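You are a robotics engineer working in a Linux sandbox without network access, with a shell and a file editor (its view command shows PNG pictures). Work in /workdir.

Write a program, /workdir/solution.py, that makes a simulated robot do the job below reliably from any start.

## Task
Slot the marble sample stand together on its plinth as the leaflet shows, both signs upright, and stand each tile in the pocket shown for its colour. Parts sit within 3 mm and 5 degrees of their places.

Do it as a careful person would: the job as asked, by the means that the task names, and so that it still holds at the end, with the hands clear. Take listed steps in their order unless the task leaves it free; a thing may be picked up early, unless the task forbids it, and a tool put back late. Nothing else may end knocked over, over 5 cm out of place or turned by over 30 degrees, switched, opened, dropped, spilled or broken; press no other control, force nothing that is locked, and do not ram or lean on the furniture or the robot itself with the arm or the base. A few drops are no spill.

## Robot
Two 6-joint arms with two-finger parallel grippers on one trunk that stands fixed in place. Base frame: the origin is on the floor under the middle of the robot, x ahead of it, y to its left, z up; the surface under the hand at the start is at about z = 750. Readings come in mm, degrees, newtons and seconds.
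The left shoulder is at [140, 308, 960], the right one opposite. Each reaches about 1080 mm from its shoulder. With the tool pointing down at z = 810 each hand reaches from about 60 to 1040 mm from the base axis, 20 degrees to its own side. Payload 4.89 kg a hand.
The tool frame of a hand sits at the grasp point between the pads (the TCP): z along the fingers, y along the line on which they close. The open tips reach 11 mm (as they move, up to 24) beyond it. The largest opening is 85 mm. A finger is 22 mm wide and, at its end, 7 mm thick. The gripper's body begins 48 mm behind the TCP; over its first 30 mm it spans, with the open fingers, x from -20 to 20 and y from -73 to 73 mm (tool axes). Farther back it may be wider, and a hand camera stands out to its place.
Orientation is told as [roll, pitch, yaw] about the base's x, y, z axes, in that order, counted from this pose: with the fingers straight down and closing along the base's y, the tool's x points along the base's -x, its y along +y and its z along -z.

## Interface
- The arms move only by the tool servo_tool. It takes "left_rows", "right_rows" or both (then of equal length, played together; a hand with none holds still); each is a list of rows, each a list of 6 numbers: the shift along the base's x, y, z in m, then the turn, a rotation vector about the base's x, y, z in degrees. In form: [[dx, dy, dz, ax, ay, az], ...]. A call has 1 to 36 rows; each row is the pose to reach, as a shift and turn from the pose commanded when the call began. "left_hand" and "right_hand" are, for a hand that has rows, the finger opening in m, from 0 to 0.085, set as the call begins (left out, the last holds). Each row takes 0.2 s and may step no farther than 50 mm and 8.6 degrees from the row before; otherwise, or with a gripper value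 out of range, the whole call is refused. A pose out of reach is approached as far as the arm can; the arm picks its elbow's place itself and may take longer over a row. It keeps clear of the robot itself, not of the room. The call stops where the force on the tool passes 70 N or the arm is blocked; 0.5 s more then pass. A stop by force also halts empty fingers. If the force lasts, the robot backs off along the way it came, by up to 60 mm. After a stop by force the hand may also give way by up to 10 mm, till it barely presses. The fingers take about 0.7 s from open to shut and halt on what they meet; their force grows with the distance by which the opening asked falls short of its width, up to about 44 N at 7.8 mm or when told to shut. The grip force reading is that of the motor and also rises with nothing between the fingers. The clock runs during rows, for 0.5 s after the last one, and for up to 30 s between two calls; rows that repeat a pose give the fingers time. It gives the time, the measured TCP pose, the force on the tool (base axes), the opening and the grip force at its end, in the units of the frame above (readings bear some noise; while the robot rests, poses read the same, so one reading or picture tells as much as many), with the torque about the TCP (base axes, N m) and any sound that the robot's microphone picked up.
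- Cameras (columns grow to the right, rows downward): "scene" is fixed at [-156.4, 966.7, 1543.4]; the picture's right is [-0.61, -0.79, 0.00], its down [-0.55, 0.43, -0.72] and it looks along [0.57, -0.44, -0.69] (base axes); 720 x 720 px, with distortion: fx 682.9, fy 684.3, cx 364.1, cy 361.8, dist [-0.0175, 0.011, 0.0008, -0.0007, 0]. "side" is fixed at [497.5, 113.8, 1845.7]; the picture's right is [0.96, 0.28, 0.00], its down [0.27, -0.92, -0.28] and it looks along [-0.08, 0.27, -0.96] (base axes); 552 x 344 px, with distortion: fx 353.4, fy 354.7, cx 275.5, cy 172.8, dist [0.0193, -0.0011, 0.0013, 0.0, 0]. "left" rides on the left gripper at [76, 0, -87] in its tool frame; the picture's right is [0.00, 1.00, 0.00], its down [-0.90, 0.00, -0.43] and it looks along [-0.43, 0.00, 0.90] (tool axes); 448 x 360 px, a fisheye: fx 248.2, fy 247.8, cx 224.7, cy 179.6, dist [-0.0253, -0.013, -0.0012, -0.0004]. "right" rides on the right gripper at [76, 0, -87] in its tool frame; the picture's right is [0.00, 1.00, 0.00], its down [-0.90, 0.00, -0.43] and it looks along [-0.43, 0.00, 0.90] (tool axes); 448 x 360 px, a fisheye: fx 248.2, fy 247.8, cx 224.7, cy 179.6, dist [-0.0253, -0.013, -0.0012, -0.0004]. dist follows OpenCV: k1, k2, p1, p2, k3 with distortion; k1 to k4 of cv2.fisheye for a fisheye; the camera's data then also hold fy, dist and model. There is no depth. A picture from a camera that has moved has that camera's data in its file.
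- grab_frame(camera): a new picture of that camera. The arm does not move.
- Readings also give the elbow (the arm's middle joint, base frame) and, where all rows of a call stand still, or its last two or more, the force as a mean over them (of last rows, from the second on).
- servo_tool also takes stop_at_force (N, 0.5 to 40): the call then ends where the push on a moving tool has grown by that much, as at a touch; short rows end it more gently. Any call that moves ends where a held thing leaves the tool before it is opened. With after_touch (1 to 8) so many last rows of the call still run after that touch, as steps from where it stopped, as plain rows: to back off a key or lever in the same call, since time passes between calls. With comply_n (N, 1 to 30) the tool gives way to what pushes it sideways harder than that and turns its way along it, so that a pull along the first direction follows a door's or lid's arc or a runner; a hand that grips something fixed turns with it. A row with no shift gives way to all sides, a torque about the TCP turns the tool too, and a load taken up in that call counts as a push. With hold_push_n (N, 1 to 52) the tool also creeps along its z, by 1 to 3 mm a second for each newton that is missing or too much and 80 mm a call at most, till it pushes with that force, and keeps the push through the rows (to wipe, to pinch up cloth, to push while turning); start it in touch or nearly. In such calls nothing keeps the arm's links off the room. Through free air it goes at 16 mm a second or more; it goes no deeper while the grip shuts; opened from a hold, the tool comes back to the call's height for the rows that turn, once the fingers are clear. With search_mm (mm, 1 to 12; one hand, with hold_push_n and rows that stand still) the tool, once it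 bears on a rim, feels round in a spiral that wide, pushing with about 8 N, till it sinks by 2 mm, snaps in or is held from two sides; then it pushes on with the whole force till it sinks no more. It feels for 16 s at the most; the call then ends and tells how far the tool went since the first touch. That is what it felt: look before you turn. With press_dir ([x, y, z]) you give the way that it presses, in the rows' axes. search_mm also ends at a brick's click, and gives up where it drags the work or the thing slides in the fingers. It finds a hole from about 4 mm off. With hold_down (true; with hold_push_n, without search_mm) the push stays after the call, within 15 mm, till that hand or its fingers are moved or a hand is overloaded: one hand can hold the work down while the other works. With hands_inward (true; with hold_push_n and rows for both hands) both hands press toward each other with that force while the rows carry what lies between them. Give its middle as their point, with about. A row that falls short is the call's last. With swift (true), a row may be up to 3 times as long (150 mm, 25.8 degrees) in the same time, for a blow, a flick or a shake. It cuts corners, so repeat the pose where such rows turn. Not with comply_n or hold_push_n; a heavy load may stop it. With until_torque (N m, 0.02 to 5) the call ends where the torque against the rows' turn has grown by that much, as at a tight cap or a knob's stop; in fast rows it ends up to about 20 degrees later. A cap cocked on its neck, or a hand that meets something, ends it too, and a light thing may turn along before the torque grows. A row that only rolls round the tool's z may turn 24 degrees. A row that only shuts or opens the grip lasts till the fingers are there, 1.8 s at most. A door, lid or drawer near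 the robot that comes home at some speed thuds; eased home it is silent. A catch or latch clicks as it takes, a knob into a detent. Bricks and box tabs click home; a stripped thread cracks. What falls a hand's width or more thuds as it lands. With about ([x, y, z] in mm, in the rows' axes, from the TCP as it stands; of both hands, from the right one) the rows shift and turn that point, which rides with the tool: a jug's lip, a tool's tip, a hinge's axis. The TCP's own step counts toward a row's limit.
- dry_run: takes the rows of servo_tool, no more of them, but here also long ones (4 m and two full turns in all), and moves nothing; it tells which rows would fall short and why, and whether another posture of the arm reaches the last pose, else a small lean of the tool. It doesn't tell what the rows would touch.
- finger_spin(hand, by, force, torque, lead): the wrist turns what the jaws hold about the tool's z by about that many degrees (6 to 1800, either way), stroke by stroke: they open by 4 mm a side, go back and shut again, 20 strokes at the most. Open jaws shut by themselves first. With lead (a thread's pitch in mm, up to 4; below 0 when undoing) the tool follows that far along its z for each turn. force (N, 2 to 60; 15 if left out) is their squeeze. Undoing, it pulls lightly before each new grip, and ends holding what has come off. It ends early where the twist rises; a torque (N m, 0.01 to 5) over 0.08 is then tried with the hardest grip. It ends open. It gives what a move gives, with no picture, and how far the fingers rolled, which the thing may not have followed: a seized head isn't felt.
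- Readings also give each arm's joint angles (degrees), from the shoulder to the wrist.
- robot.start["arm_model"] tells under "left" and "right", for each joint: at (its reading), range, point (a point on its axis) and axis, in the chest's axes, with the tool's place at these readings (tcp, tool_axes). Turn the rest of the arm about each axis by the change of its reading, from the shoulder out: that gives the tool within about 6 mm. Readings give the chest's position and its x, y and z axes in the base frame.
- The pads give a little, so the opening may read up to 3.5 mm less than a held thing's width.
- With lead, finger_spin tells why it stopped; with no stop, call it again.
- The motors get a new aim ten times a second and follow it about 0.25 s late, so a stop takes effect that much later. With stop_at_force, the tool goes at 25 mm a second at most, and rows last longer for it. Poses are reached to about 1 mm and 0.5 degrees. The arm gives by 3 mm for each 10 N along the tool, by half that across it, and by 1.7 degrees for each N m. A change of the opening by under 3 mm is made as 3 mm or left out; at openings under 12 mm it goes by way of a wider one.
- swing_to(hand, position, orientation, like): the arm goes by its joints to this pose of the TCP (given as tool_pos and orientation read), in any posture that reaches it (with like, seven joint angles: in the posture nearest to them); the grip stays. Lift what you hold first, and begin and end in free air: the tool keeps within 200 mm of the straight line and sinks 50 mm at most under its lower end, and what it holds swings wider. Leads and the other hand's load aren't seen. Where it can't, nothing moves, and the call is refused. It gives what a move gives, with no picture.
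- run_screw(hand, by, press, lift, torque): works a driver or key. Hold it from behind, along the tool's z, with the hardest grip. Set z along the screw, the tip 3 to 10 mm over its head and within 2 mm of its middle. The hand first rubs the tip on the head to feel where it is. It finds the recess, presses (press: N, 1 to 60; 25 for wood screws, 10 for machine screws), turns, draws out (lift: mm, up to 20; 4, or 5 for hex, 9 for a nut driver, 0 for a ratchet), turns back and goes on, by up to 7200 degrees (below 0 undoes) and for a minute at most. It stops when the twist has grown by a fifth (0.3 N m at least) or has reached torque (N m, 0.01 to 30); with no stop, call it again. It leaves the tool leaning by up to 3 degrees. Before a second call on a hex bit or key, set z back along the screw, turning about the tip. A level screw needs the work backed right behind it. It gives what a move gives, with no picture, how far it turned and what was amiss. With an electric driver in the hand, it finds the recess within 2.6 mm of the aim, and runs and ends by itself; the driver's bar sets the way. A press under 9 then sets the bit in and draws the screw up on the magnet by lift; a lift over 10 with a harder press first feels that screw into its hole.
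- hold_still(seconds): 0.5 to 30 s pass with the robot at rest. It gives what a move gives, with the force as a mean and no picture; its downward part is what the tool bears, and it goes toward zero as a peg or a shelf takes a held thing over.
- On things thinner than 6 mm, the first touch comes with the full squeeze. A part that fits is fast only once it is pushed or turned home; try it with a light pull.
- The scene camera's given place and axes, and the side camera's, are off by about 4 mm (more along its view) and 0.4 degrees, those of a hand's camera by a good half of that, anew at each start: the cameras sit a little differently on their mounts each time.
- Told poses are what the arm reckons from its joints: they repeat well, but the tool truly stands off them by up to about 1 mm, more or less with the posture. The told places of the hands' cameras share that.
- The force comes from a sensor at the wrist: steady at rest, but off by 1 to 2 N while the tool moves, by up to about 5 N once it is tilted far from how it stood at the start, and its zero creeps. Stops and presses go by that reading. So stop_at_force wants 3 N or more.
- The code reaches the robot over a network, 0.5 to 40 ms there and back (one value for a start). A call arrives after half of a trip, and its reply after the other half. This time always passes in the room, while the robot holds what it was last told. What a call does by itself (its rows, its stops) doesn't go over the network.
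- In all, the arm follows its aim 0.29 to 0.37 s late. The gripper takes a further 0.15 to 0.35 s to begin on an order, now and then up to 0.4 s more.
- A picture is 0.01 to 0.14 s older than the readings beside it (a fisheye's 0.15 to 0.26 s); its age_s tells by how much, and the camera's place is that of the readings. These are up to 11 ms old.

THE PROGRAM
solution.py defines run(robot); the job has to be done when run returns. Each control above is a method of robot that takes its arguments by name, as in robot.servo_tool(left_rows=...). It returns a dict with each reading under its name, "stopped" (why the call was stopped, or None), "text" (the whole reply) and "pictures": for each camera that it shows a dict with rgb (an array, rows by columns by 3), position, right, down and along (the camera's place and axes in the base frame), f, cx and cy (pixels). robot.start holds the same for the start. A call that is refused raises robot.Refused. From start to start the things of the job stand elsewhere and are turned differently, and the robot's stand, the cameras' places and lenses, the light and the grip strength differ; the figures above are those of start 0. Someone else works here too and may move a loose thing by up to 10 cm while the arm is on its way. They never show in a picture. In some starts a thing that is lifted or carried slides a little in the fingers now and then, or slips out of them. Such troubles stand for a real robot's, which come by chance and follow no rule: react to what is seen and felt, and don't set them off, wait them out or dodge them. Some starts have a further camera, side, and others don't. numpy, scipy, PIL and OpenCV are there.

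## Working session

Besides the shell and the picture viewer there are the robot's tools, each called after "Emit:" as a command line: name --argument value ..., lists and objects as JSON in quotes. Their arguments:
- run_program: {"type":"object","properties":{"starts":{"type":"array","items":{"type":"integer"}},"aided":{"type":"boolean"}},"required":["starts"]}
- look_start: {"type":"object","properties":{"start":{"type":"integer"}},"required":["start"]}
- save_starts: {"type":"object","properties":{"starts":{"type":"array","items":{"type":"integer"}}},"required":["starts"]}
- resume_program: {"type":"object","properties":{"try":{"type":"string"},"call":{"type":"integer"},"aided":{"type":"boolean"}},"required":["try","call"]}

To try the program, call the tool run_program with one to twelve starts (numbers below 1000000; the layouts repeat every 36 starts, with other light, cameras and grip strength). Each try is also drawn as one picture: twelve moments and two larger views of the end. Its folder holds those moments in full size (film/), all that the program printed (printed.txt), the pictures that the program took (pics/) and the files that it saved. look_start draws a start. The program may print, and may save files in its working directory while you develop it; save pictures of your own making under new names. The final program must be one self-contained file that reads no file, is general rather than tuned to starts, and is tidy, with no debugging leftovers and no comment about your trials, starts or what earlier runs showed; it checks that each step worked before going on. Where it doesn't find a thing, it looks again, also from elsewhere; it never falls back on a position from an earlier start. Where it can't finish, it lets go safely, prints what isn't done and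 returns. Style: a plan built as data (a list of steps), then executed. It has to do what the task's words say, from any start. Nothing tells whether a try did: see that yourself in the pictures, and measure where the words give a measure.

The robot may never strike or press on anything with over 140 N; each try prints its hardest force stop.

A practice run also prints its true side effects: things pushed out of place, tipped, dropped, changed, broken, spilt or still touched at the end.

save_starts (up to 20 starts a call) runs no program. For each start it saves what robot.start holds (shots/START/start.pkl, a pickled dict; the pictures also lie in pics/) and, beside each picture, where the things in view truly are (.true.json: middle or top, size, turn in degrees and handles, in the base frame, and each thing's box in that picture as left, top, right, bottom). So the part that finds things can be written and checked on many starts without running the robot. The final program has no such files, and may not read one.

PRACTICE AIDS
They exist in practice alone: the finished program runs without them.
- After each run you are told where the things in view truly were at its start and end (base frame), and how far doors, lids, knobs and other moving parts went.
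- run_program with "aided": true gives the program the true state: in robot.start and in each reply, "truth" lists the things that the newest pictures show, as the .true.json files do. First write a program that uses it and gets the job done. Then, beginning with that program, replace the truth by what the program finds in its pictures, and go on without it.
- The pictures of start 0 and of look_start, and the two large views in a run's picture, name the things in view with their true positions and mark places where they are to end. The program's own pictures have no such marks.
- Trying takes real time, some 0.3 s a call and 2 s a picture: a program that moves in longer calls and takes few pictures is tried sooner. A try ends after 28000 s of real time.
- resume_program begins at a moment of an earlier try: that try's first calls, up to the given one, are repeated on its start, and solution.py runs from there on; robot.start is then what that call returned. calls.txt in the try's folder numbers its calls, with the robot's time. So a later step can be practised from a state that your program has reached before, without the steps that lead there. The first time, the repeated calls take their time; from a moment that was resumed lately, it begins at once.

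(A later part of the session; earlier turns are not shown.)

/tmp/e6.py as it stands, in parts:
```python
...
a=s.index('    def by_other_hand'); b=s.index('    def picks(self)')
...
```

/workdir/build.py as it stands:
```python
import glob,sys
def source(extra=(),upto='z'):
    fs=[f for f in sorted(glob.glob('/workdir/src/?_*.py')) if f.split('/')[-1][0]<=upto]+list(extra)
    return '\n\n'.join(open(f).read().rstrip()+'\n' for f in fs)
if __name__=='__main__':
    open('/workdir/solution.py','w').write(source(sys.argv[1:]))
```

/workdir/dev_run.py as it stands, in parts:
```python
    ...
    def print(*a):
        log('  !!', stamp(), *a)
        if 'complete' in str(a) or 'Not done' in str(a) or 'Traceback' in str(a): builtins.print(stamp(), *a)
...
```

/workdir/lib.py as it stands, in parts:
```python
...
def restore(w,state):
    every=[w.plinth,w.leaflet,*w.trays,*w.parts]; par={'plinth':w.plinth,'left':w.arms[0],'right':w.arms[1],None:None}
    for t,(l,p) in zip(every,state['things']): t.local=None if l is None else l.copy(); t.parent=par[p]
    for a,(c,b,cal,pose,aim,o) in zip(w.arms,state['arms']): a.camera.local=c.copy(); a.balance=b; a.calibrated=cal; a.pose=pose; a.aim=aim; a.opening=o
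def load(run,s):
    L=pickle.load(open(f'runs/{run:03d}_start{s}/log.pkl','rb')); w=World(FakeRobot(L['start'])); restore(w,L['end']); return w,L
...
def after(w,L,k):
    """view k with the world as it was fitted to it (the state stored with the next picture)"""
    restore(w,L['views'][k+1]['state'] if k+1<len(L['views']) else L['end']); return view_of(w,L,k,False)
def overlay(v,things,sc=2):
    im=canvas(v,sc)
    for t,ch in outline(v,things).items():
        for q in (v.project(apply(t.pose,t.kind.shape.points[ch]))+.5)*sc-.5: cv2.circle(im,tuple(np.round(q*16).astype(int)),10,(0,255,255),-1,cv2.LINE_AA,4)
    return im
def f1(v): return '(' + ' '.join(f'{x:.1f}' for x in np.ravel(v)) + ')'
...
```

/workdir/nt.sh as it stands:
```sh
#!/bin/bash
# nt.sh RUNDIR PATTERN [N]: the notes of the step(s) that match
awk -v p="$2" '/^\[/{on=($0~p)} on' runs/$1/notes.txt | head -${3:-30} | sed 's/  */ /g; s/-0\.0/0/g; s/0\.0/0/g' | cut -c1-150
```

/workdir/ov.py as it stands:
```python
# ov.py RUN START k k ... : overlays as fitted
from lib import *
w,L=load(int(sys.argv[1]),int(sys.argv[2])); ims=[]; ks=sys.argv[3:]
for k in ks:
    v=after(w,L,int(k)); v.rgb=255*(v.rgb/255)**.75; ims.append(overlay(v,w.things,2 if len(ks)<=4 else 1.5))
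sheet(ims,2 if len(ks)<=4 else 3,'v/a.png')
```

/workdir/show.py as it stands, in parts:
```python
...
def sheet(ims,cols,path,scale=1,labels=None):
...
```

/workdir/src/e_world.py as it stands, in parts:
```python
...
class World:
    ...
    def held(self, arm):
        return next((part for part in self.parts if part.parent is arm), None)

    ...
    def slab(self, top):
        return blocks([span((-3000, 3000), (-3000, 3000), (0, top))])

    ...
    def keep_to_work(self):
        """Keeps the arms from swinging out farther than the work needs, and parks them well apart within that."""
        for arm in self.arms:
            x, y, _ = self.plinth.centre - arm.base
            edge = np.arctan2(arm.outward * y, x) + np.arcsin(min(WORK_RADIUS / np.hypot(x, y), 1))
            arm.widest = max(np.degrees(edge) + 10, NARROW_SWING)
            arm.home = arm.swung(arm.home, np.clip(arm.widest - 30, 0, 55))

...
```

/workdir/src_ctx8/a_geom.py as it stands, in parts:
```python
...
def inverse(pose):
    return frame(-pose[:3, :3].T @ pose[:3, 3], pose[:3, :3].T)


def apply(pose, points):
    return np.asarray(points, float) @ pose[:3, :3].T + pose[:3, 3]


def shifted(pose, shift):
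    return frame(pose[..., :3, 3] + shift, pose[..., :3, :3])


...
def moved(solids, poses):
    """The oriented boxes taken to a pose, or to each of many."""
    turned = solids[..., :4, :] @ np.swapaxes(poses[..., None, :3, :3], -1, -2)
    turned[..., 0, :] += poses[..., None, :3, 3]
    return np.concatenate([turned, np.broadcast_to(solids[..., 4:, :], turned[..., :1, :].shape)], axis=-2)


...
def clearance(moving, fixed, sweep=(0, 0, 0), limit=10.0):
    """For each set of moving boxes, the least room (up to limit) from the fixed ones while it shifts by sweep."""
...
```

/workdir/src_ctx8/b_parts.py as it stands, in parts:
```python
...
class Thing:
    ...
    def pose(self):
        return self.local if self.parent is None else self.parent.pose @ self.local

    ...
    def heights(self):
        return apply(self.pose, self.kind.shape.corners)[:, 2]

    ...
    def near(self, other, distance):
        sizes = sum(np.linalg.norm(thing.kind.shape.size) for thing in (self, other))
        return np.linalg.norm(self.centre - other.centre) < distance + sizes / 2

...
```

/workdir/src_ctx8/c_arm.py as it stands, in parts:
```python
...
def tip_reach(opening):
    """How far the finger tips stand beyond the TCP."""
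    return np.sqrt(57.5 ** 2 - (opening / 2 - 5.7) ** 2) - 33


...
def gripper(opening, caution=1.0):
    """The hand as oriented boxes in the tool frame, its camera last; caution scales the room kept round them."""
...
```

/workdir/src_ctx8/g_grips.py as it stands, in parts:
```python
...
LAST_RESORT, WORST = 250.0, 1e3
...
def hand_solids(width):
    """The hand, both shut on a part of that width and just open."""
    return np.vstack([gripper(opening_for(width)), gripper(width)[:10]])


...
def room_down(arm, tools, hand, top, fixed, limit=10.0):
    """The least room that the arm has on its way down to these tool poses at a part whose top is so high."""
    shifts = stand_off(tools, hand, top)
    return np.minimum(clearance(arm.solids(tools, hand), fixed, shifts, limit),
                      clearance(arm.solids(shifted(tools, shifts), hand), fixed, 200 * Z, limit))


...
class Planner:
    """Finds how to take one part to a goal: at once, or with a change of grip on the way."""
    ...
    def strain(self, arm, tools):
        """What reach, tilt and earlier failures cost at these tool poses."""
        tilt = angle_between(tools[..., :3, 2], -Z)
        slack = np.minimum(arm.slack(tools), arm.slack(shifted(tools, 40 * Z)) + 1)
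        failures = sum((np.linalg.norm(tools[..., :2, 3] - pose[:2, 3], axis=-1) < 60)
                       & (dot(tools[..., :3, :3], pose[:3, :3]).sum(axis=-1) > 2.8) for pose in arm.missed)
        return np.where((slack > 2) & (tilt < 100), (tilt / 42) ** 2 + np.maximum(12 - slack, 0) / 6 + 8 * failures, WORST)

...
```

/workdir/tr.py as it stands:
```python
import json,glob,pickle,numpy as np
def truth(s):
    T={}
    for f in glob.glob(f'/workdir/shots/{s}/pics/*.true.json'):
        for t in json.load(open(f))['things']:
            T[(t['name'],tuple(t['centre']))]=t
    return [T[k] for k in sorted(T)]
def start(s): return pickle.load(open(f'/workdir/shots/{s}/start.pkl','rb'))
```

View /workdir/v/a.png

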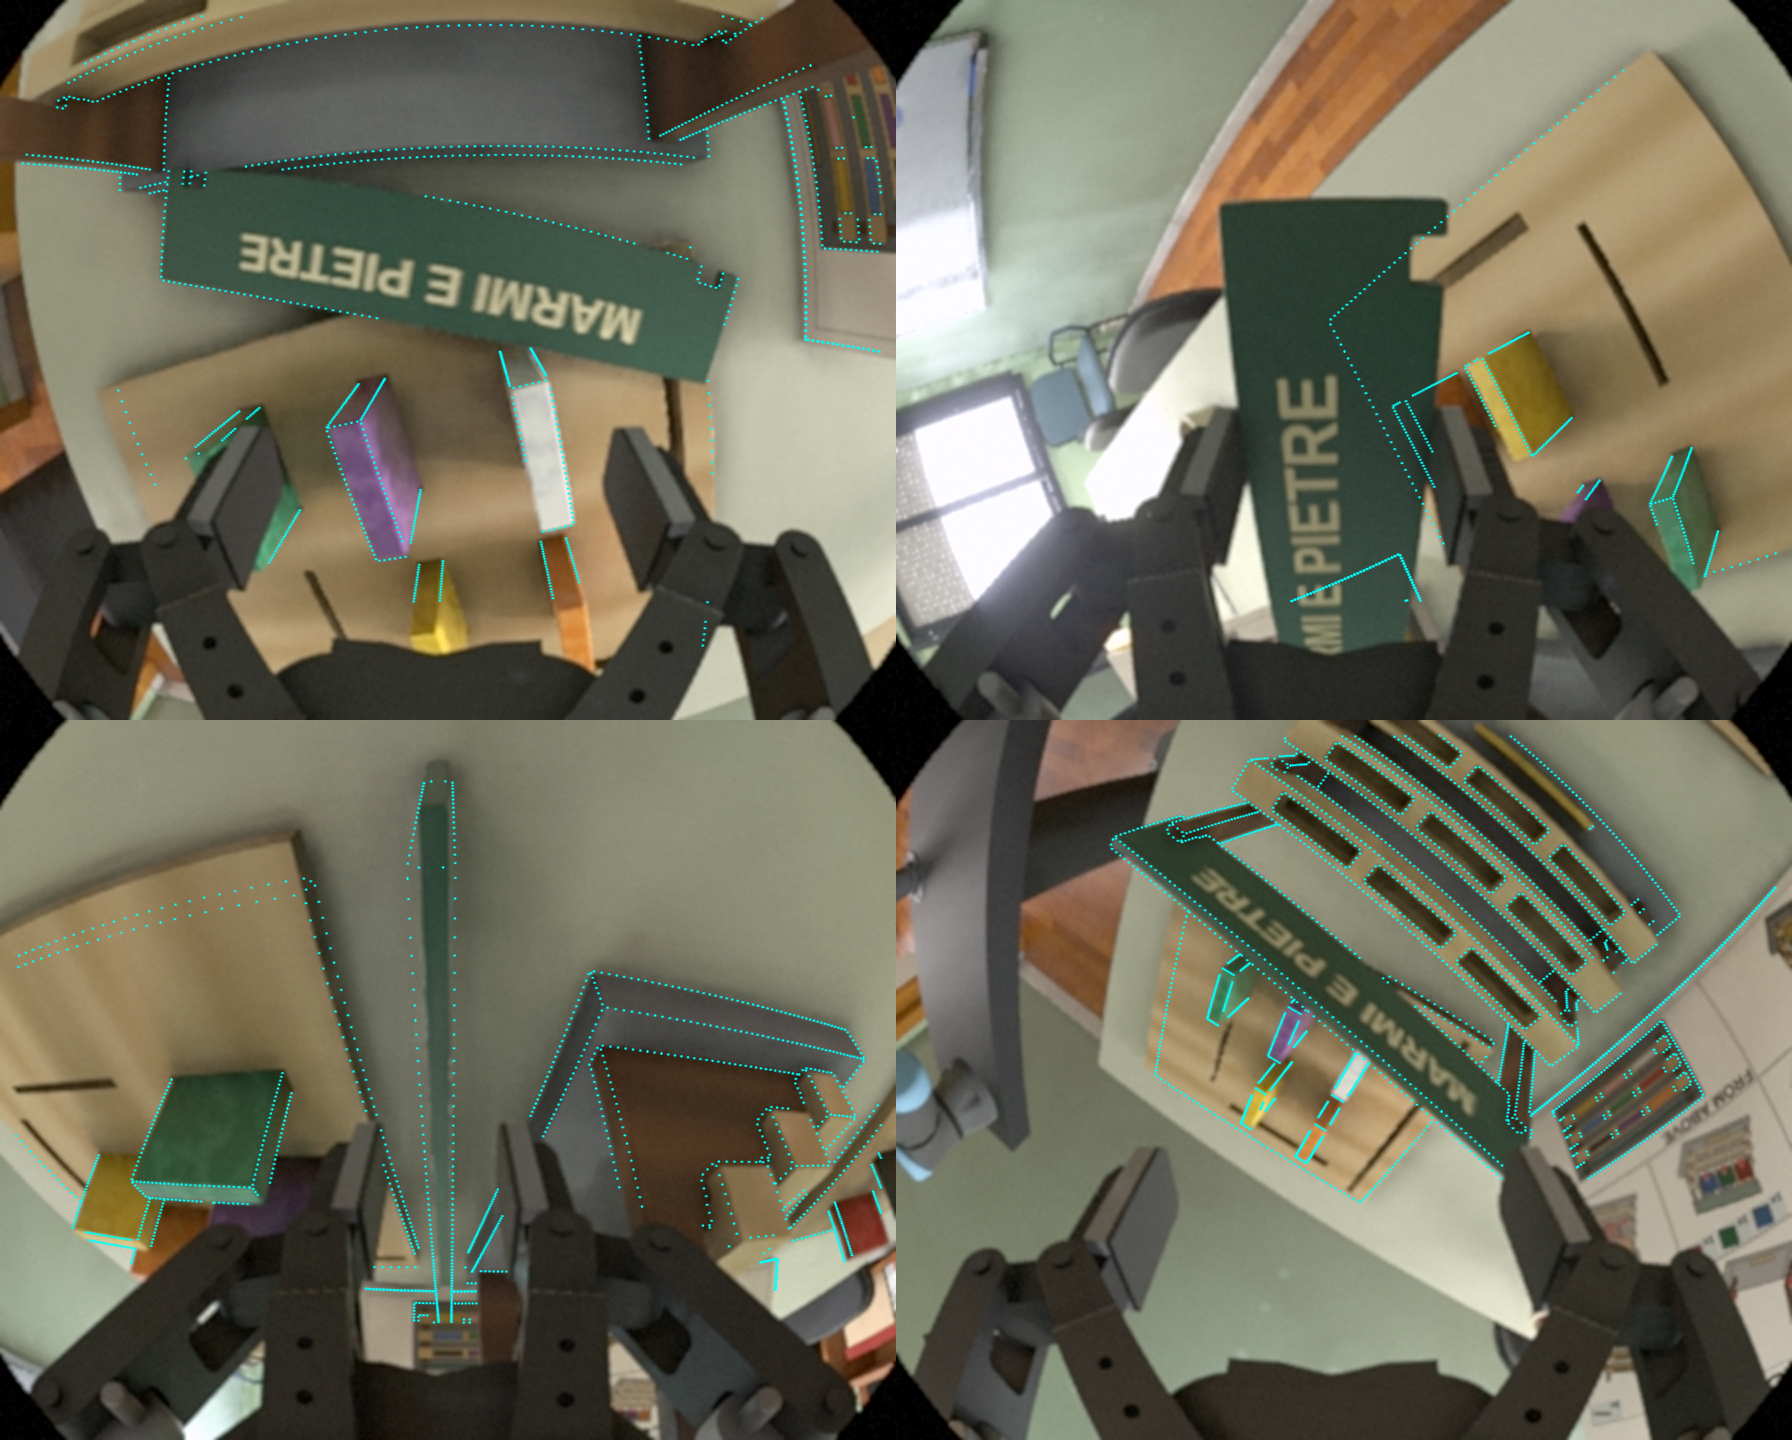

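```bash
cd /workdir && python - <<'EOF'
from lib import *
w,L=load(18,34); last=None
for k,v in enumerate(L['views']):
    for t in v['truth'] or []:
        if 'header' in t['name'] and k>100:
            s=(tuple(np.round(t['centre'])),t.get('tilt'))
            if s!=last: print(k,v['t'],v['hand'],s)
            last=s
EOF
tail -22 runs/018_start34/notes.txt | cut -c1-150
```

```text
101 718.3 left ((np.float64(603.0), np.float64(297.0), np.float64(911.0)), 0)
160 1054.9 left ((np.float64(602.0), np.float64(300.0), np.float64(918.0)), 4)
         [1148s #608 v177] stand 0.75 (0.0 0.0 0.0)(-0.0 -0.0 0.0)
   [1148s #608 v177] seat the orange tile True 0.73/0.73 (-0.0 -0.5 -0.0)(0.0 0.0 0.0) ERR(-0.3 0.2 0.3)t0/0
         [1148s #608 v177] stand 0.75 (0.0 0.0 0.0)(0.0 0.0 0.0)
   [1148s #608 v177] seat the black tile True 0.66/0.66 (-0.1 -0.2 -0.0)(0.0 -0.0 0.0) ERR(0.2 -0.0 0.3)t0/0
         [1148s #608 v177] stand 0.75 (0.0 0.0 -0.0)(-0.0 -0.0 -0.0)
   [1148s #608 v177] seat the purple tile True 0.65/0.65 (-0.3 -0.3 -0.0)(0.0 -0.0 0.0) ERR(-0.2 -0.4 0.3)t0/0
         [1148s #608 v177] stand 0.75 (0.0 0.0 0.0)(-0.0 0.0 -0.0)
   [1148s #608 v177] seat the red tile True 0.72/0.72 (-1.0 0.1 0.0)(-0.0 -0.0 0.1) ERR(-0.5 0.3 0.3)t0/0
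         [1148s #608 v177] stand 0.75 (-0.0 -0.0 0.0)(-0.0 0.0 0.0)
   [1148s #608 v177] seat the blue tile True 0.70/0.70 (-1.1 0.5 0.0)(-0.0 -0.0 0.2) ERR(0.0 0.2 0.4)t0/0
         [1148s #608 v177] stand 0.75 (0.0 0.0 0.0)(-0.0 0.0 -0.0)
   [1148s #608 v177] seat the green tile True 0.65/0.65 (-0.6 0.1 0.0)(-0.0 -0.0 0.2) ERR(0.2 0.6 0.3)t0/0
         [1148s #608 v177] stand 0.75 (0.0 0.0 0.0)(0.0 0.0 -0.0)
   [1148s #608 v177] seat the white tile True 0.79/0.79 (-0.8 0.1 -0.0)(-0.0 -0.0 0.1) ERR(-0.5 -0.3 0.3)t0/0
         [1148s #608 v177] stand 0.76 (0.0 0.0 0.0)(0.0 0.0 0.0)
   [1148s #608 v177] seat the yellow tile True 0.78/0.78 (-1.0 0.6 -0.0)(-0.0 -0.0 -0.1) ERR(-0.2 0.7 0.4)t180/0
         [1148s #608 v177] stand 0.76 (0.0 0.0 0.0)(0.0 -0.0 -0.0)
   [1148s #608 v177] seat the pink tile True 0.79/0.79 (-0.6 -0.0 0.0)(-0.0 -0.0 0.2) ERR(-0.1 -0.2 0.4)t0/0
         [1157s #610 v178] stand 0.72 (-0.0 0.3 -0.4)(-0.0 0.0 0.1)
         [1157s #610 v178] stand 0.72 (0.0 0.0 0.0)(0.0 0.0 0.0)
   [1157s #610 v178] seat the header sign True 0.68/0.69 (0.8 0.8 0.0)(0.0 0.0 -0.3) ERR(-0.9 5.1 -7.0)t4/0
  !! [1162s #612 v178] The stand is complete.
```

```bash
cd /workdir && ./nt.sh 018_start34 'yellow' 40; python - <<'EOF'
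from lib import *
w,L=load(18,34)
for k in range(150,162):
    v=L['views'][k]; print(k,v['t'],v['hand'],v['pose'][:3,3].round(),v['pose'][:3,2].round(2),[(np.round(t['centre'],1).tolist(),t.get('tilt')) for t in v['truth'] if 'header' in t['name'] or 'yellow' in t['name']])
EOF
python ov.py 18 34 159 160 176 178
```

```text
[998s #523 v151] the yellow tile l final c0.2 w54 drop0 tip (0 -3.0 30) way (0 0 -1.0)
 [1004s #525 v152] confirm 0.74 (-0.2 0 -0.2)(0 0 -0.1) z4.1 tilt0 ERR(-0.7 0 0.1)t0/0
 [1006s #527 v153] confirm 0.84 (0 0.2 0.1)(0 0 -0.1) z4.1 tilt0 ERR(-0.7 0.2 0.1)t0/0
 [1012s #530 v153] held w54.0 F (0.4 0.2 -2.3)
 !! [1018s #533 v153] the yellow tile: DEV DROP at (568.7 219.5 990.5)
 [1038s #543 v157] seek []
[1038s #543 v157] the yellow tile l final c4.3 w54 drop0 tip (0 3.0 30) way (0 0.9 -0.5)
 [1041s #545 v158] confirm 0.77 (0.2 0 -0.1)(-0.7 0 0.6) z0.1 tilt22.3 ERR(-0.4 -0.8 0.3)t68/22
 [1043s #547 v159] confirm 0.72 (0 -0.2 0.6)(0 0 0.1) z0.1 tilt22.3 ERR(-0.5 -1.0 0.9)t68/22
 [1048s #550 v159] held w54.0 F (2.4 -3.7 -3.9)
 [1055s #553 v160] in hand 0.66 (-0.2 0 -0.3)(0 0 0) ERR(0.3 0.7 0.8)t179/0
 [1055s #553 v160] stand 0.79 (0.3 0 -1.2)(-0.1 0.1 0)
 [1058s #555 v161] in hand 0.67 (0.2 0 -0.2)(0 0 0) ERR(-0.2 -0.5 0.7)t179/0
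 [1058s #555 v161] stand 0.65 (-0.7 -0.3 1.2)(0 0 -0.5)
 [1060s #556 v161] give 1.4 F (-1.1 0.5 4.3) M (-1.4 -0.4 -1.1) at (0.3 0 11.5 0.3 0 11.3)
 [1065s #557 v161] give 0 F (-0.3 0.3 0) M (-0.3 -0.2 -0.3) at (0 0.5 10 0 0.4 10)
 [1066s #558 v161] give -0.1 F (0.2 0.2 -0.6) M (-1.1 0.1 -0.4) at (-0.2 0.4 7.6 -0.2 0.3 7.6)
 [1068s #560 v162] in hand 0.62 (0 0 -0.1)(0 0 0) ERR(0.2 -0.7 0.7)t179/0
 [1073s #563 v163] stand 0.66 (-0.1 -0.4 -0.1)(0 -0.1 0.2)
 [1073s #563 v163] stand 0.68 (0.1 0.1 0)(0 0 0.1)
 [1073s #563 v163] seat the yellow tile True 0.69/0.69 (-0.4 0.3 0)(0 0 0) ERR(0.2 0.2 0.7)t180/0
150 994.0 left [685. 396. 844.] [-0.12 -0.8  -0.58] [([584.0, 70.0, 784.0], 0), ([603.0, 297.0, 911.0], 0)]
151 998.3 left [685. 395. 872.] [-0.12 -0.8  -0.58] [([584.0, 70.0, 784.0], 0), ([603.0, 297.0, 911.0], 0)]
152 1004.3 left [587.  69. 981.] [-0.  0. -1.] [([584.0, 70.0, 784.0], 0), ([603.0, 297.0, 911.0], 0)]
153 1006.4 left [587.  70. 837.] [-0.  0. -1.] [([584.0, 70.0, 784.0], 0), ([603.0, 297.0, 911.0], 0)]
154 1021.3 left [575. 221. 992.] [-0.  0. -1.] [([586.0, 266.0, 768.0], 68), ([603.0, 297.0, 911.0], 0)]
155 1027.7 left [562. 220. 992.] [-0.  0. -1.] [([586.0, 266.0, 768.0], 68), ([603.0, 297.0, 911.0], 0)]
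156 1035.7 left [584. 252. 913.] [-0.  0. -1.] [([586.0, 266.0, 768.0], 68), ([603.0, 297.0, 911.0], 0)]
157 1038.1 left [580. 170. 879.] [ 0.    0.59 -0.81] [([586.0, 266.0, 768.0], 68), ([603.0, 297.0, 911.0], 0)]
158 1041.1 left [584. 250. 852.] [ 0.02  0.78 -0.62] [([586.0, 266.0, 768.0], 68), ([603.0, 297.0, 911.0], 0)]
159 1042.6 left [584. 250. 817.] [ 0.03  0.79 -0.61] [([586.0, 266.0, 768.0], 68), ([603.0, 297.0, 911.0], 0)]
160 1054.9 left [555. 416. 997.] [-0.13 -0.86 -0.5 ] [([553.0, 402.0, 986.0], 179), ([602.0, 300.0, 918.0], 4)]
161 1057.5 left [553. 416. 846.] [-0.12 -0.86 -0.5 ] [([551.0, 401.0, 835.0], 179), ([602.0, 300.0, 918.0], 4)]
```

View /workdir/v/a.png

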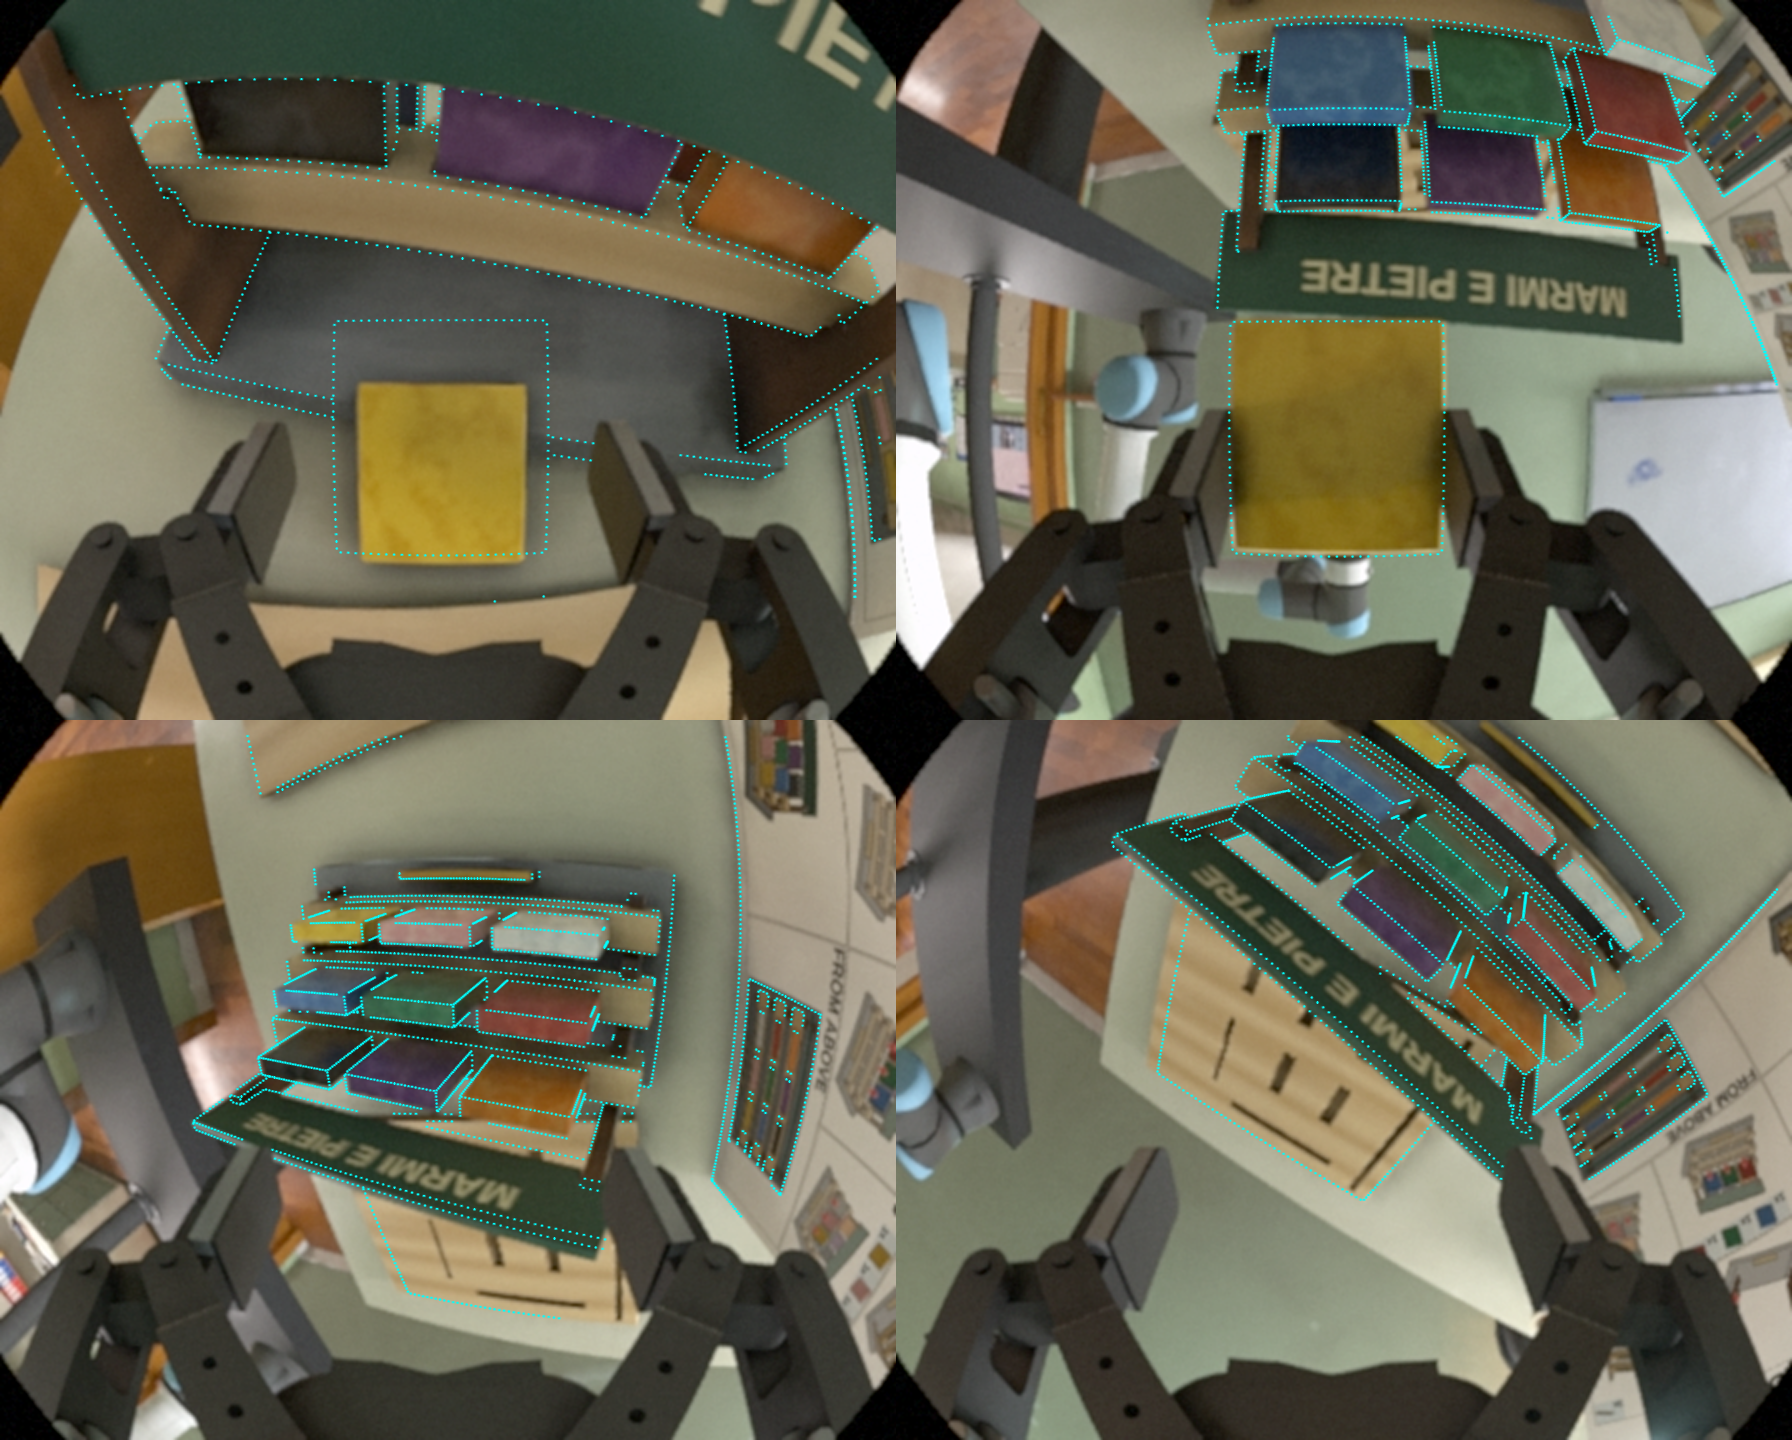

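```bash
cd /workdir && grep "seat the header" runs/018_start34/notes.txt; python - <<'EOF'
from lib import *
w,L=load(18,34)
v=after(w,L,159); a=w.arms[0]; part=w.held(a); hd=w.parts[1]
restore(w,L['views'][159]['state']); tile=[p for p in w.parts if 'yellow' in p.name][0]
restore(w,L['views'][160]['state']); hold=inverse(tile.local); restore(w,L['views'][159]['state'])
tool=tile.pose@hold; H=gripper(54.0,0.0)
for dz in (0,14,35,70):
    S=moved(H,shifted(tool,dz*Z)); c=[round(float(clearance(S[i:i+1],hd.solids,limit=40)),1) for i in range(len(S))]; print(dz,c[10:])
print(apply(inverse(tool),apply(hd.pose,[(x,-3,z) for x in(-30,0,30,60) for z in (0,50)])).round())
print(apply(inverse(tool),apply(hd.pose,[(x,3,z) for x in(-30,0,30,60) for z in (0,50)])).round())
for k in (158,159): print(L['views'][k]['pose'][:3,3], clearance(moved(H,L['views'][k]['pose']),hd.solids,limit=40))
print(tool[:3,3])
EOF
sed -n '/^5[45][0-9] /p' runs/018_start34/calls.txt | cut -c1-200 | sed -n 6,14p
```

```text
   [725s #359 v102] seat the header sign True 0.72/0.72 (-0.1 -0.3 -0.0)(0.0 -0.0 0.1) ERR(-0.1 0.5 -0.0)t0/0
   [1148s #608 v177] seat the header sign False 0.60/0.72 (0.5 0.2 -0.0)(0.0 0.0 -0.1) ERR(-1.3 4.2 -6.7)t4/0
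   [1157s #610 v178] seat the header sign True 0.68/0.69 (0.8 0.8 0.0)(0.0 0.0 -0.3) ERR(-0.9 5.1 -7.0)t4/0
0 [40.0, 40.0, 40.0, 40.0, 40.0, 40.0, 40.0]
14 [40.0, 40.0, 40.0, 40.0, 40.0, 40.0, 40.0]
35 [40.0, 40.0, 40.0, 40.0, 40.0, 40.0, 40.0]
70 [40.0, 40.0, 40.0, 40.0, 40.0, 40.0, 40.0]
[[110.  55. -30.]
 [149.  58. -61.]
 [114.  25. -28.]
 [153.  28. -59.]
 [118.  -4. -25.]
 [158.  -1. -56.]
 [123. -34. -23.]
 [162. -31. -54.]]
[[106.  54. -35.]
 [145.  57. -66.]
 [110.  24. -33.]
 [150.  27. -63.]
 [115.  -5. -30.]
 [154.  -2. -61.]
 [119. -35. -28.]
 [159. -32. -58.]]
[583.8 250.3 851.5] 39.7892765490021
[584.  250.2 816.8] 40.0
[585.96 250.26 778.48]
545 1041.2 s grab_frame
546 1042.6 s servo_tool
547 1042.7 s grab_frame
548 1045.5 s servo_tool
549 1047.0 s servo_tool
550 1048.5 s servo_tool
551 1053.4 s servo_tool
552 1054.9 s servo_tool
553 1054.9 s grab_frame
```

```bash
cd /workdir && cat src/a_geom.py | sed -n 95,213p
```

```text
        self.grid = [np.unique(np.clip(every[:, :, k], *self.bounds[:, k]).round(4)) for k in range(3)]
        middles = np.stack(np.meshgrid(*[(g[1:] + g[:-1]) / 2 for g in self.grid], indexing='ij'), axis=-1)
        inside = ((middles[..., None, :] > every[:, 0]) & (middles[..., None, :] < every[:, 1])).all(axis=-1)
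        self.cells = inside[..., :len(solids)].any(axis=-1) & ~inside[..., len(solids):].any(axis=-1)
        self.boxes = self._merge_cells()
        self.points, self.tangents, self.normals, self.lines = self._sample_edges(step)
        self.skin, self.skin_normals = self._sample_faces(2 * step)

    def _merge_cells(self):
        left, boxes = self.cells.copy(), []
        while left.any():
            low = np.argwhere(left)[0]
            high = low + 1
            for k in np.argsort(self.size):
                while high[k] < left.shape[k] and self.cells[tuple(map(slice, low, high + np.eye(3, dtype=int)[k]))].all():
                    high[k] += 1
            left[tuple(map(slice, low, high))] = False
            boxes.append([[g[i] for g, i in zip(self.grid, end)] for end in (low, high)])
        return np.array(boxes)

    def _sample_edges(self, step):
        points, tangents, normals, lines, axes = [], [], [], [], np.eye(3)
        for k in range(3):
            i, j = (k + 1) % 3, (k + 2) % 3
            cells = np.pad(self.cells.transpose(i, j, k), ((1, 1), (1, 1), (0, 0)))
            for a, b in np.ndindex(len(self.grid[i]), len(self.grid[j])):
                around = cells[a:a + 2, b:b + 2].reshape(4, -1)
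                start = 0
                for filled, run in itertools.groupby(map(tuple, around.T)):
                    end = start + len(list(run))
                    if sum(filled) == 1:
                        low, high = self.grid[k][start], self.grid[k][end]
                        count = max(1, round((high - low) / step))
                        corner = filled.index(True)
                        lines += [len(lines)] * count
                        for along in low + (np.arange(count) + 0.5) * (high - low) / count:
                            points.append(self.grid[i][a] * axes[i] + self.grid[j][b] * axes[j] + along * axes[k])
                            tangents.append(axes[k])
                            normals.append([axes[i] * (1 - 2 * (corner // 2)), axes[j] * (1 - 2 * (corner % 2))])
                    start = end
        return np.array(points), np.array(tangents), np.array(normals), np.array(lines)

    def _sample_faces(self, step):
        points, normals = [], []
        counts = np.maximum(1, np.round(self.size / step)).astype(int)
        lines = [low + (np.arange(n) + 0.5) * size / n for low, size, n in zip(self.bounds[0], self.size, counts)]
        for k, sign in itertools.product(range(3), (-1, 1)):
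            sheet = np.stack(np.meshgrid(*lines[:k], self.grid[k], *lines[k + 1:]), axis=-1).reshape(-1, 3)
            normal = sign * np.eye(3)[k]
            sheet = sheet[self.contains(sheet - 0.01 * normal) & ~self.contains(sheet + 0.01 * normal)]
            points.append(sheet)
            normals.append(np.tile(normal, (len(sheet), 1)))
        return np.vstack(points), np.vstack(normals)

    def contains(self, points):
        return ((points[:, None] >= self.boxes[:, 0]) & (points[:, None] <= self.boxes[:, 1])).all(axis=2).any(axis=1)


def blocks(boxes, pose=np.eye(4), margin=0.0):
    """Oriented boxes, each as its middle, its three axes and its half sizes."""
    boxes = np.asarray(boxes, float)
    axes = np.broadcast_to(pose[:3, :3].T, (len(boxes), 3, 3))
    return np.concatenate([apply(pose, boxes.mean(axis=1))[:, None], axes,
                           (boxes[:, 1:] - boxes[:, :1]) / 2 + margin], axis=1)


def beam(start, end, width, height, across):
    """An oriented box along a line, or many."""
    start, end, across = np.broadcast_arrays(start, end, across)
    along, length = unit(end - start), np.linalg.norm(end - start, axis=-1)
    half = np.stack(np.broadcast_arrays(length, width, height), axis=-1) / 2
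    return np.stack([(start + end) / 2, along, across, np.cross(along, across), half], axis=-2)


def moved(solids, poses):
    """The oriented boxes taken to a pose, or to each of many."""
    turned = solids[..., :4, :] @ np.swapaxes(poses[..., None, :3, :3], -1, -2)
    turned[..., 0, :] += poses[..., None, :3, 3]
    return np.concatenate([turned, np.broadcast_to(solids[..., 4:, :], turned[..., :1, :].shape)], axis=-2)


def extents(solids):
    return (np.abs(solids[..., 1:4, :]) * solids[..., 4, :, None]).sum(axis=-2)


def clearance(moving, fixed, sweep=(0, 0, 0), limit=10.0):
    """For each set of moving boxes, the least room (up to limit) from the fixed ones while it shifts by sweep."""
    shape, count = moving.shape[:-3], moving.shape[-3]
    sweep = np.repeat(np.broadcast_to(sweep, shape + (3,)).reshape(-1, 3), count, axis=0)
    moving = moving.reshape(-1, 5, 3)
    middles, reach, sizes = moving[:, 0] + sweep / 2, extents(moving) + np.abs(sweep) / 2 + limit, extents(fixed)
    near = np.ones((len(moving), len(fixed)), bool)
    for k in range(3):
        near &= np.abs(fixed[:, 0, k] - middles[:, k, None]) < reach[:, k, None] + sizes[:, k]
    i, j = np.nonzero(near)

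    def room(axes):
        spare = np.abs(axes @ (fixed[j, 0] - middles[i])[..., None]) - np.abs(axes @ sweep[i, :, None]) / 2
        for solids in (moving[i], fixed[j]):
            spare -= np.abs(axes @ solids[:, 1:4].transpose(0, 2, 1)) @ solids[:, 4, :, None]
        lengths = np.sqrt(dot(axes, axes))
        return np.where(lengths > 1e-3, spare[..., 0] / (lengths + 1e-9), -np.inf).max(axis=1)

    rooms = room(np.hstack([moving[i, 1:4], fixed[j, 1:4]]))
    i, j, rooms = i[rooms < limit], j[rooms < limit], rooms[rooms < limit]
    way = unit(sweep[i, None])
    crossed = np.cross(np.hstack([moving[i, 1:4], way])[:, :, None], np.hstack([fixed[j, 1:4], way])[:, None])
    least = np.full(len(moving) // count, float(limit))
    np.minimum.at(least, i // count, np.maximum(rooms, room(crossed.reshape(-1, 16, 3))))
    return least.reshape(shape)


def hidden(solids, eye, points):
    """Which of the points the oriented boxes hide from the eye."""
    axes, sizes = solids[:, 1:4].transpose(1, 0, 2), solids[:, 4].T[..., None] - 0.02
    scale = 1 / (np.float32(axes) @ np.float32(points - eye).T + 1e-9)
    middle, half = np.float32(dot(axes, solids[:, 0] - eye))[..., None] * scale, np.float32(sizes) * np.abs(scale)
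    enter, leave = (middle - half).max(axis=0), (middle + half).min(axis=0)
    return ((enter < leave) & (leave > 0) & (enter < 0.998)).any(axis=0)
```

```bash
cd /workdir && python - <<'EOF'
from lib import *
ims=[]
for s,ks in ((31,(73,75)),(33,(126,128))):
    w,L=load(18,s)
    for k in ks:
        v=after(w,L,k); v.rgb=255*(v.rgb/255)**.75; ims.append(overlay(v,w.things,1.6))
    restore(w,L['views'][ks[1]+1]['state']); print([(np.round(t['centre'],1).tolist(),t.get('tilt')) for t in L['views'][ks[1]]['truth'] if 'header' in t['name']])
sheet(ims,2,'v/a.png')
EOF
```

```text
[([592.0, 398.0, 770.0], 81)]
[([630.0, 271.0, 762.0], 113)]
```

View /workdir/v/a.png

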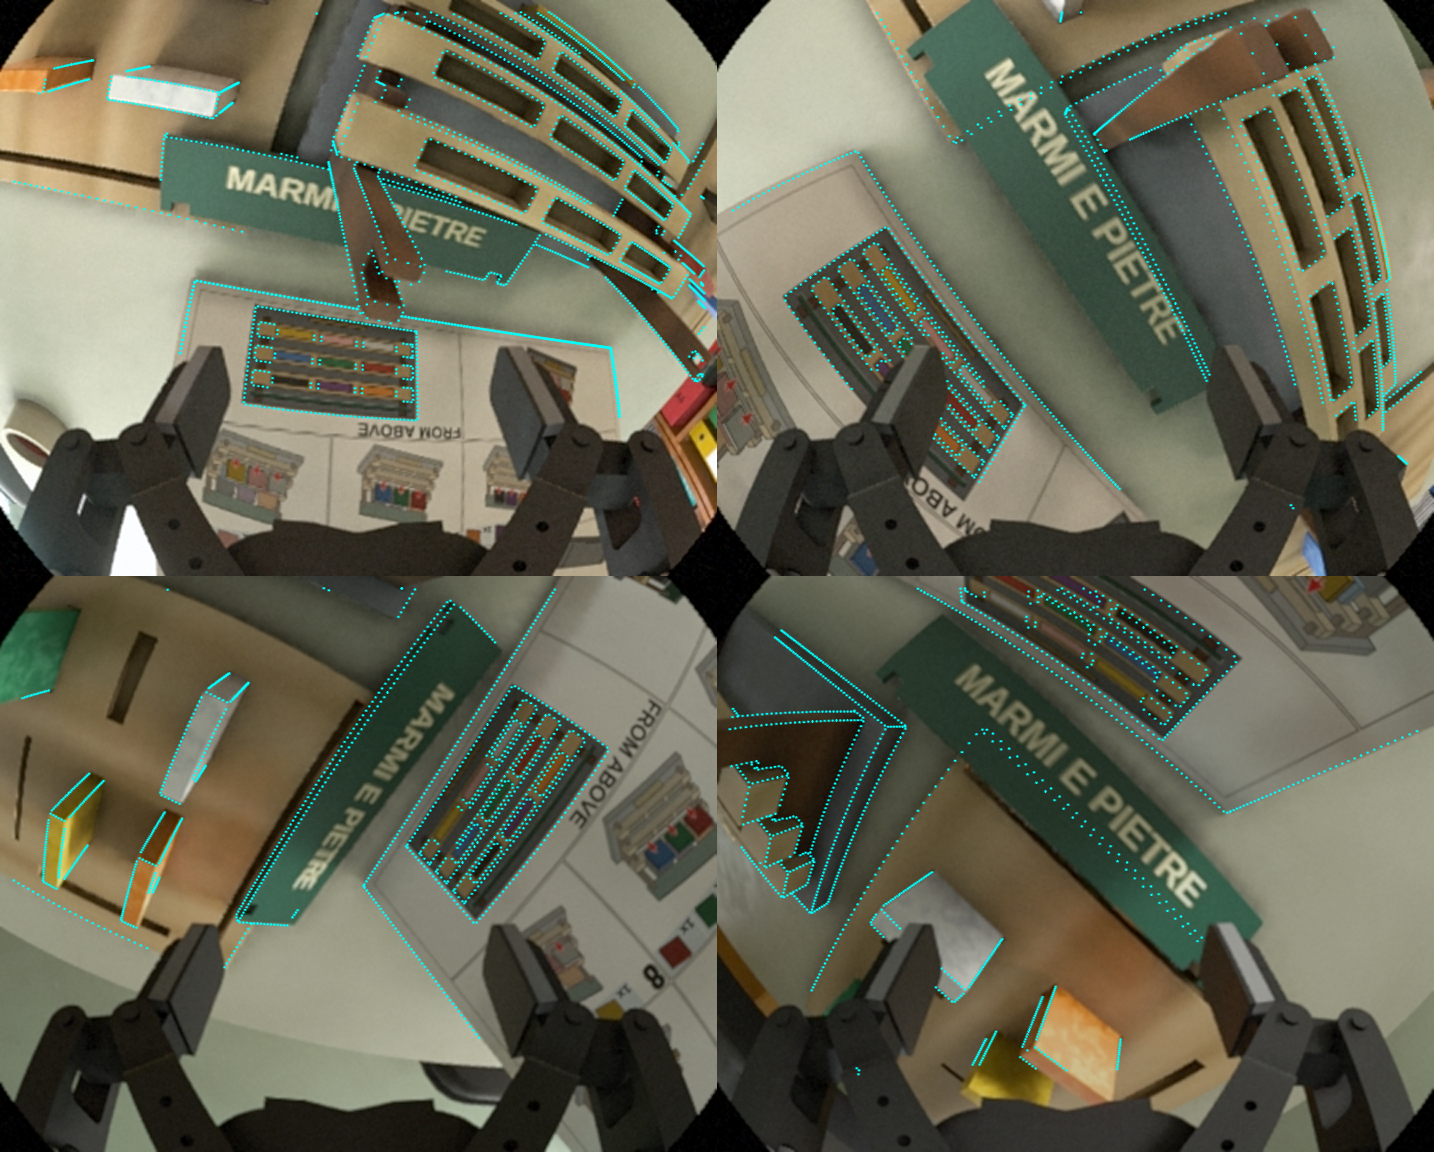

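```bash
cd /workdir && cat > _b2.py <<'EOF'
# _b2.py RUN START VIEW PARTINDEX: what blocks the grips
from lib import *
def blockers(w,part,top=8):
    P=Planner(w,part); G=P.grips; out=[]
    print(part.name,f1(part.centre),'axes z',f1(part.pose[2,:3]),'h',f1([part.heights.min()-750,part.heights.max()-750]),'working',[a.name for a in w.working])
    for arm in w.working:
        tools=part.pose@G.tools; st=P.strain(arm,tools); ok=np.flatnonzero((st<WORST)&(np.abs(tools[:,2,1])<.8))
        things={'table':w.slab(750)}|{t.name+str(i):t.solids for i,t in enumerate(w.things) if t is not part and t.near(part,250)}
        R=np.zeros((len(ok),len(things)))
        for width in set(G.widths[ok]):
            m=G.widths[ok]==width
            for j,s in enumerate(things.values()): R[m,j]=room_down(arm,tools[ok][m],hand_solids(width),part.heights.max(),s,5)
        for i in np.argsort(-R.min(1))[:top]:
            k=ok[i]; print(arm.name[0],f'w{G.widths[k]:.0f} c{G.costs[k]:.1f}',f1(apply(G.tools[k],(0,0,tip_reach(G.widths[k])))),f1(G.tools[k][:3,2]),{n:round(float(r),1) for n,r in zip(things,R[i]) if r<1})
if __name__=='__main__':
    run,s,k,i=map(int,sys.argv[1:5]); w,L=load(run,s); w.keep_to_work(); restore(w,L['views'][k]['state']); blockers(w,w.parts[i])
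EOF
python _b2.py 18 31 75 1; python _b2.py 18 33 128 1
```

```text
header sign (593.0 398.2 768.2) axes z (-0.0 1.0 0.2) h (9.9 26.6) working ['left']
l w50 c2.8 (60.0 -1.6 25.0) (-0.0 -1.0 0.0) {'tray2': -1.9, 'side7': -3.2}
l w50 c2.8 (60.0 -1.6 25.0) (-0.0 -1.0 0.0) {'tray2': -1.9, 'side7': -3.2}
l w50 c2.9 (60.0 -1.6 25.0) (-0.1 -1.0 0.0) {'tray2': -3.4}
l w50 c2.9 (60.0 -1.6 25.0) (-0.1 -1.0 0.0) {'tray2': -3.4}
l w50 c3.0 (60.0 -1.6 25.0) (-0.3 -1.0 0.0) {'tray2': -4.9}
l w50 c3.0 (60.0 -1.6 25.0) (-0.3 -1.0 0.0) {'tray2': -4.9}
l w50 c3.1 (60.0 -1.6 25.0) (-0.4 -0.9 0.0) {'tray2': -6.3, 'white tile11': -5.1}
l w50 c4.6 (60.0 -1.6 25.0) (-0.4 -0.9 0.0) {'tray2': -6.3, 'white tile11': -5.1}
header sign (630.3 271.0 761.3) axes z (-0.0 0.9 0.4) h (-1.6 24.3) working ['left']
l w50 c3.0 (60.0 -1.6 25.0) (-0.3 -1.0 0.0) {'table': -7.1, 'leaflet1': -4.5}
l w50 c3.0 (60.0 -1.6 25.0) (-0.3 -1.0 0.0) {'table': -7.1, 'leaflet1': -4.5}
l w50 c14.5 (60.0 1.6 25.0) (-0.6 -0.8 0.0) {'table': -8.0, 'leaflet1': -0.9}
l w50 c13.0 (60.0 1.6 25.0) (-0.6 -0.8 0.0) {'table': -8.0, 'leaflet1': -0.9}
l w50 c3.1 (60.0 -1.6 25.0) (-0.4 -0.9 0.0) {'table': -8.5, 'leaflet1': -3.1}
l w50 c4.6 (60.0 -1.6 25.0) (-0.4 -0.9 0.0) {'table': -8.5, 'leaflet1': -3.1}
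l w50 c8.2 (60.0 1.6 25.0) (-0.7 -0.7 0.0) {'table': -9.1, 'leaflet1': -0.0, 'tray2': -0.8}
l w50 c8.2 (60.0 1.6 25.0) (-0.7 -0.7 0.0) {'table': -9.1, 'leaflet1': -0.0}
```

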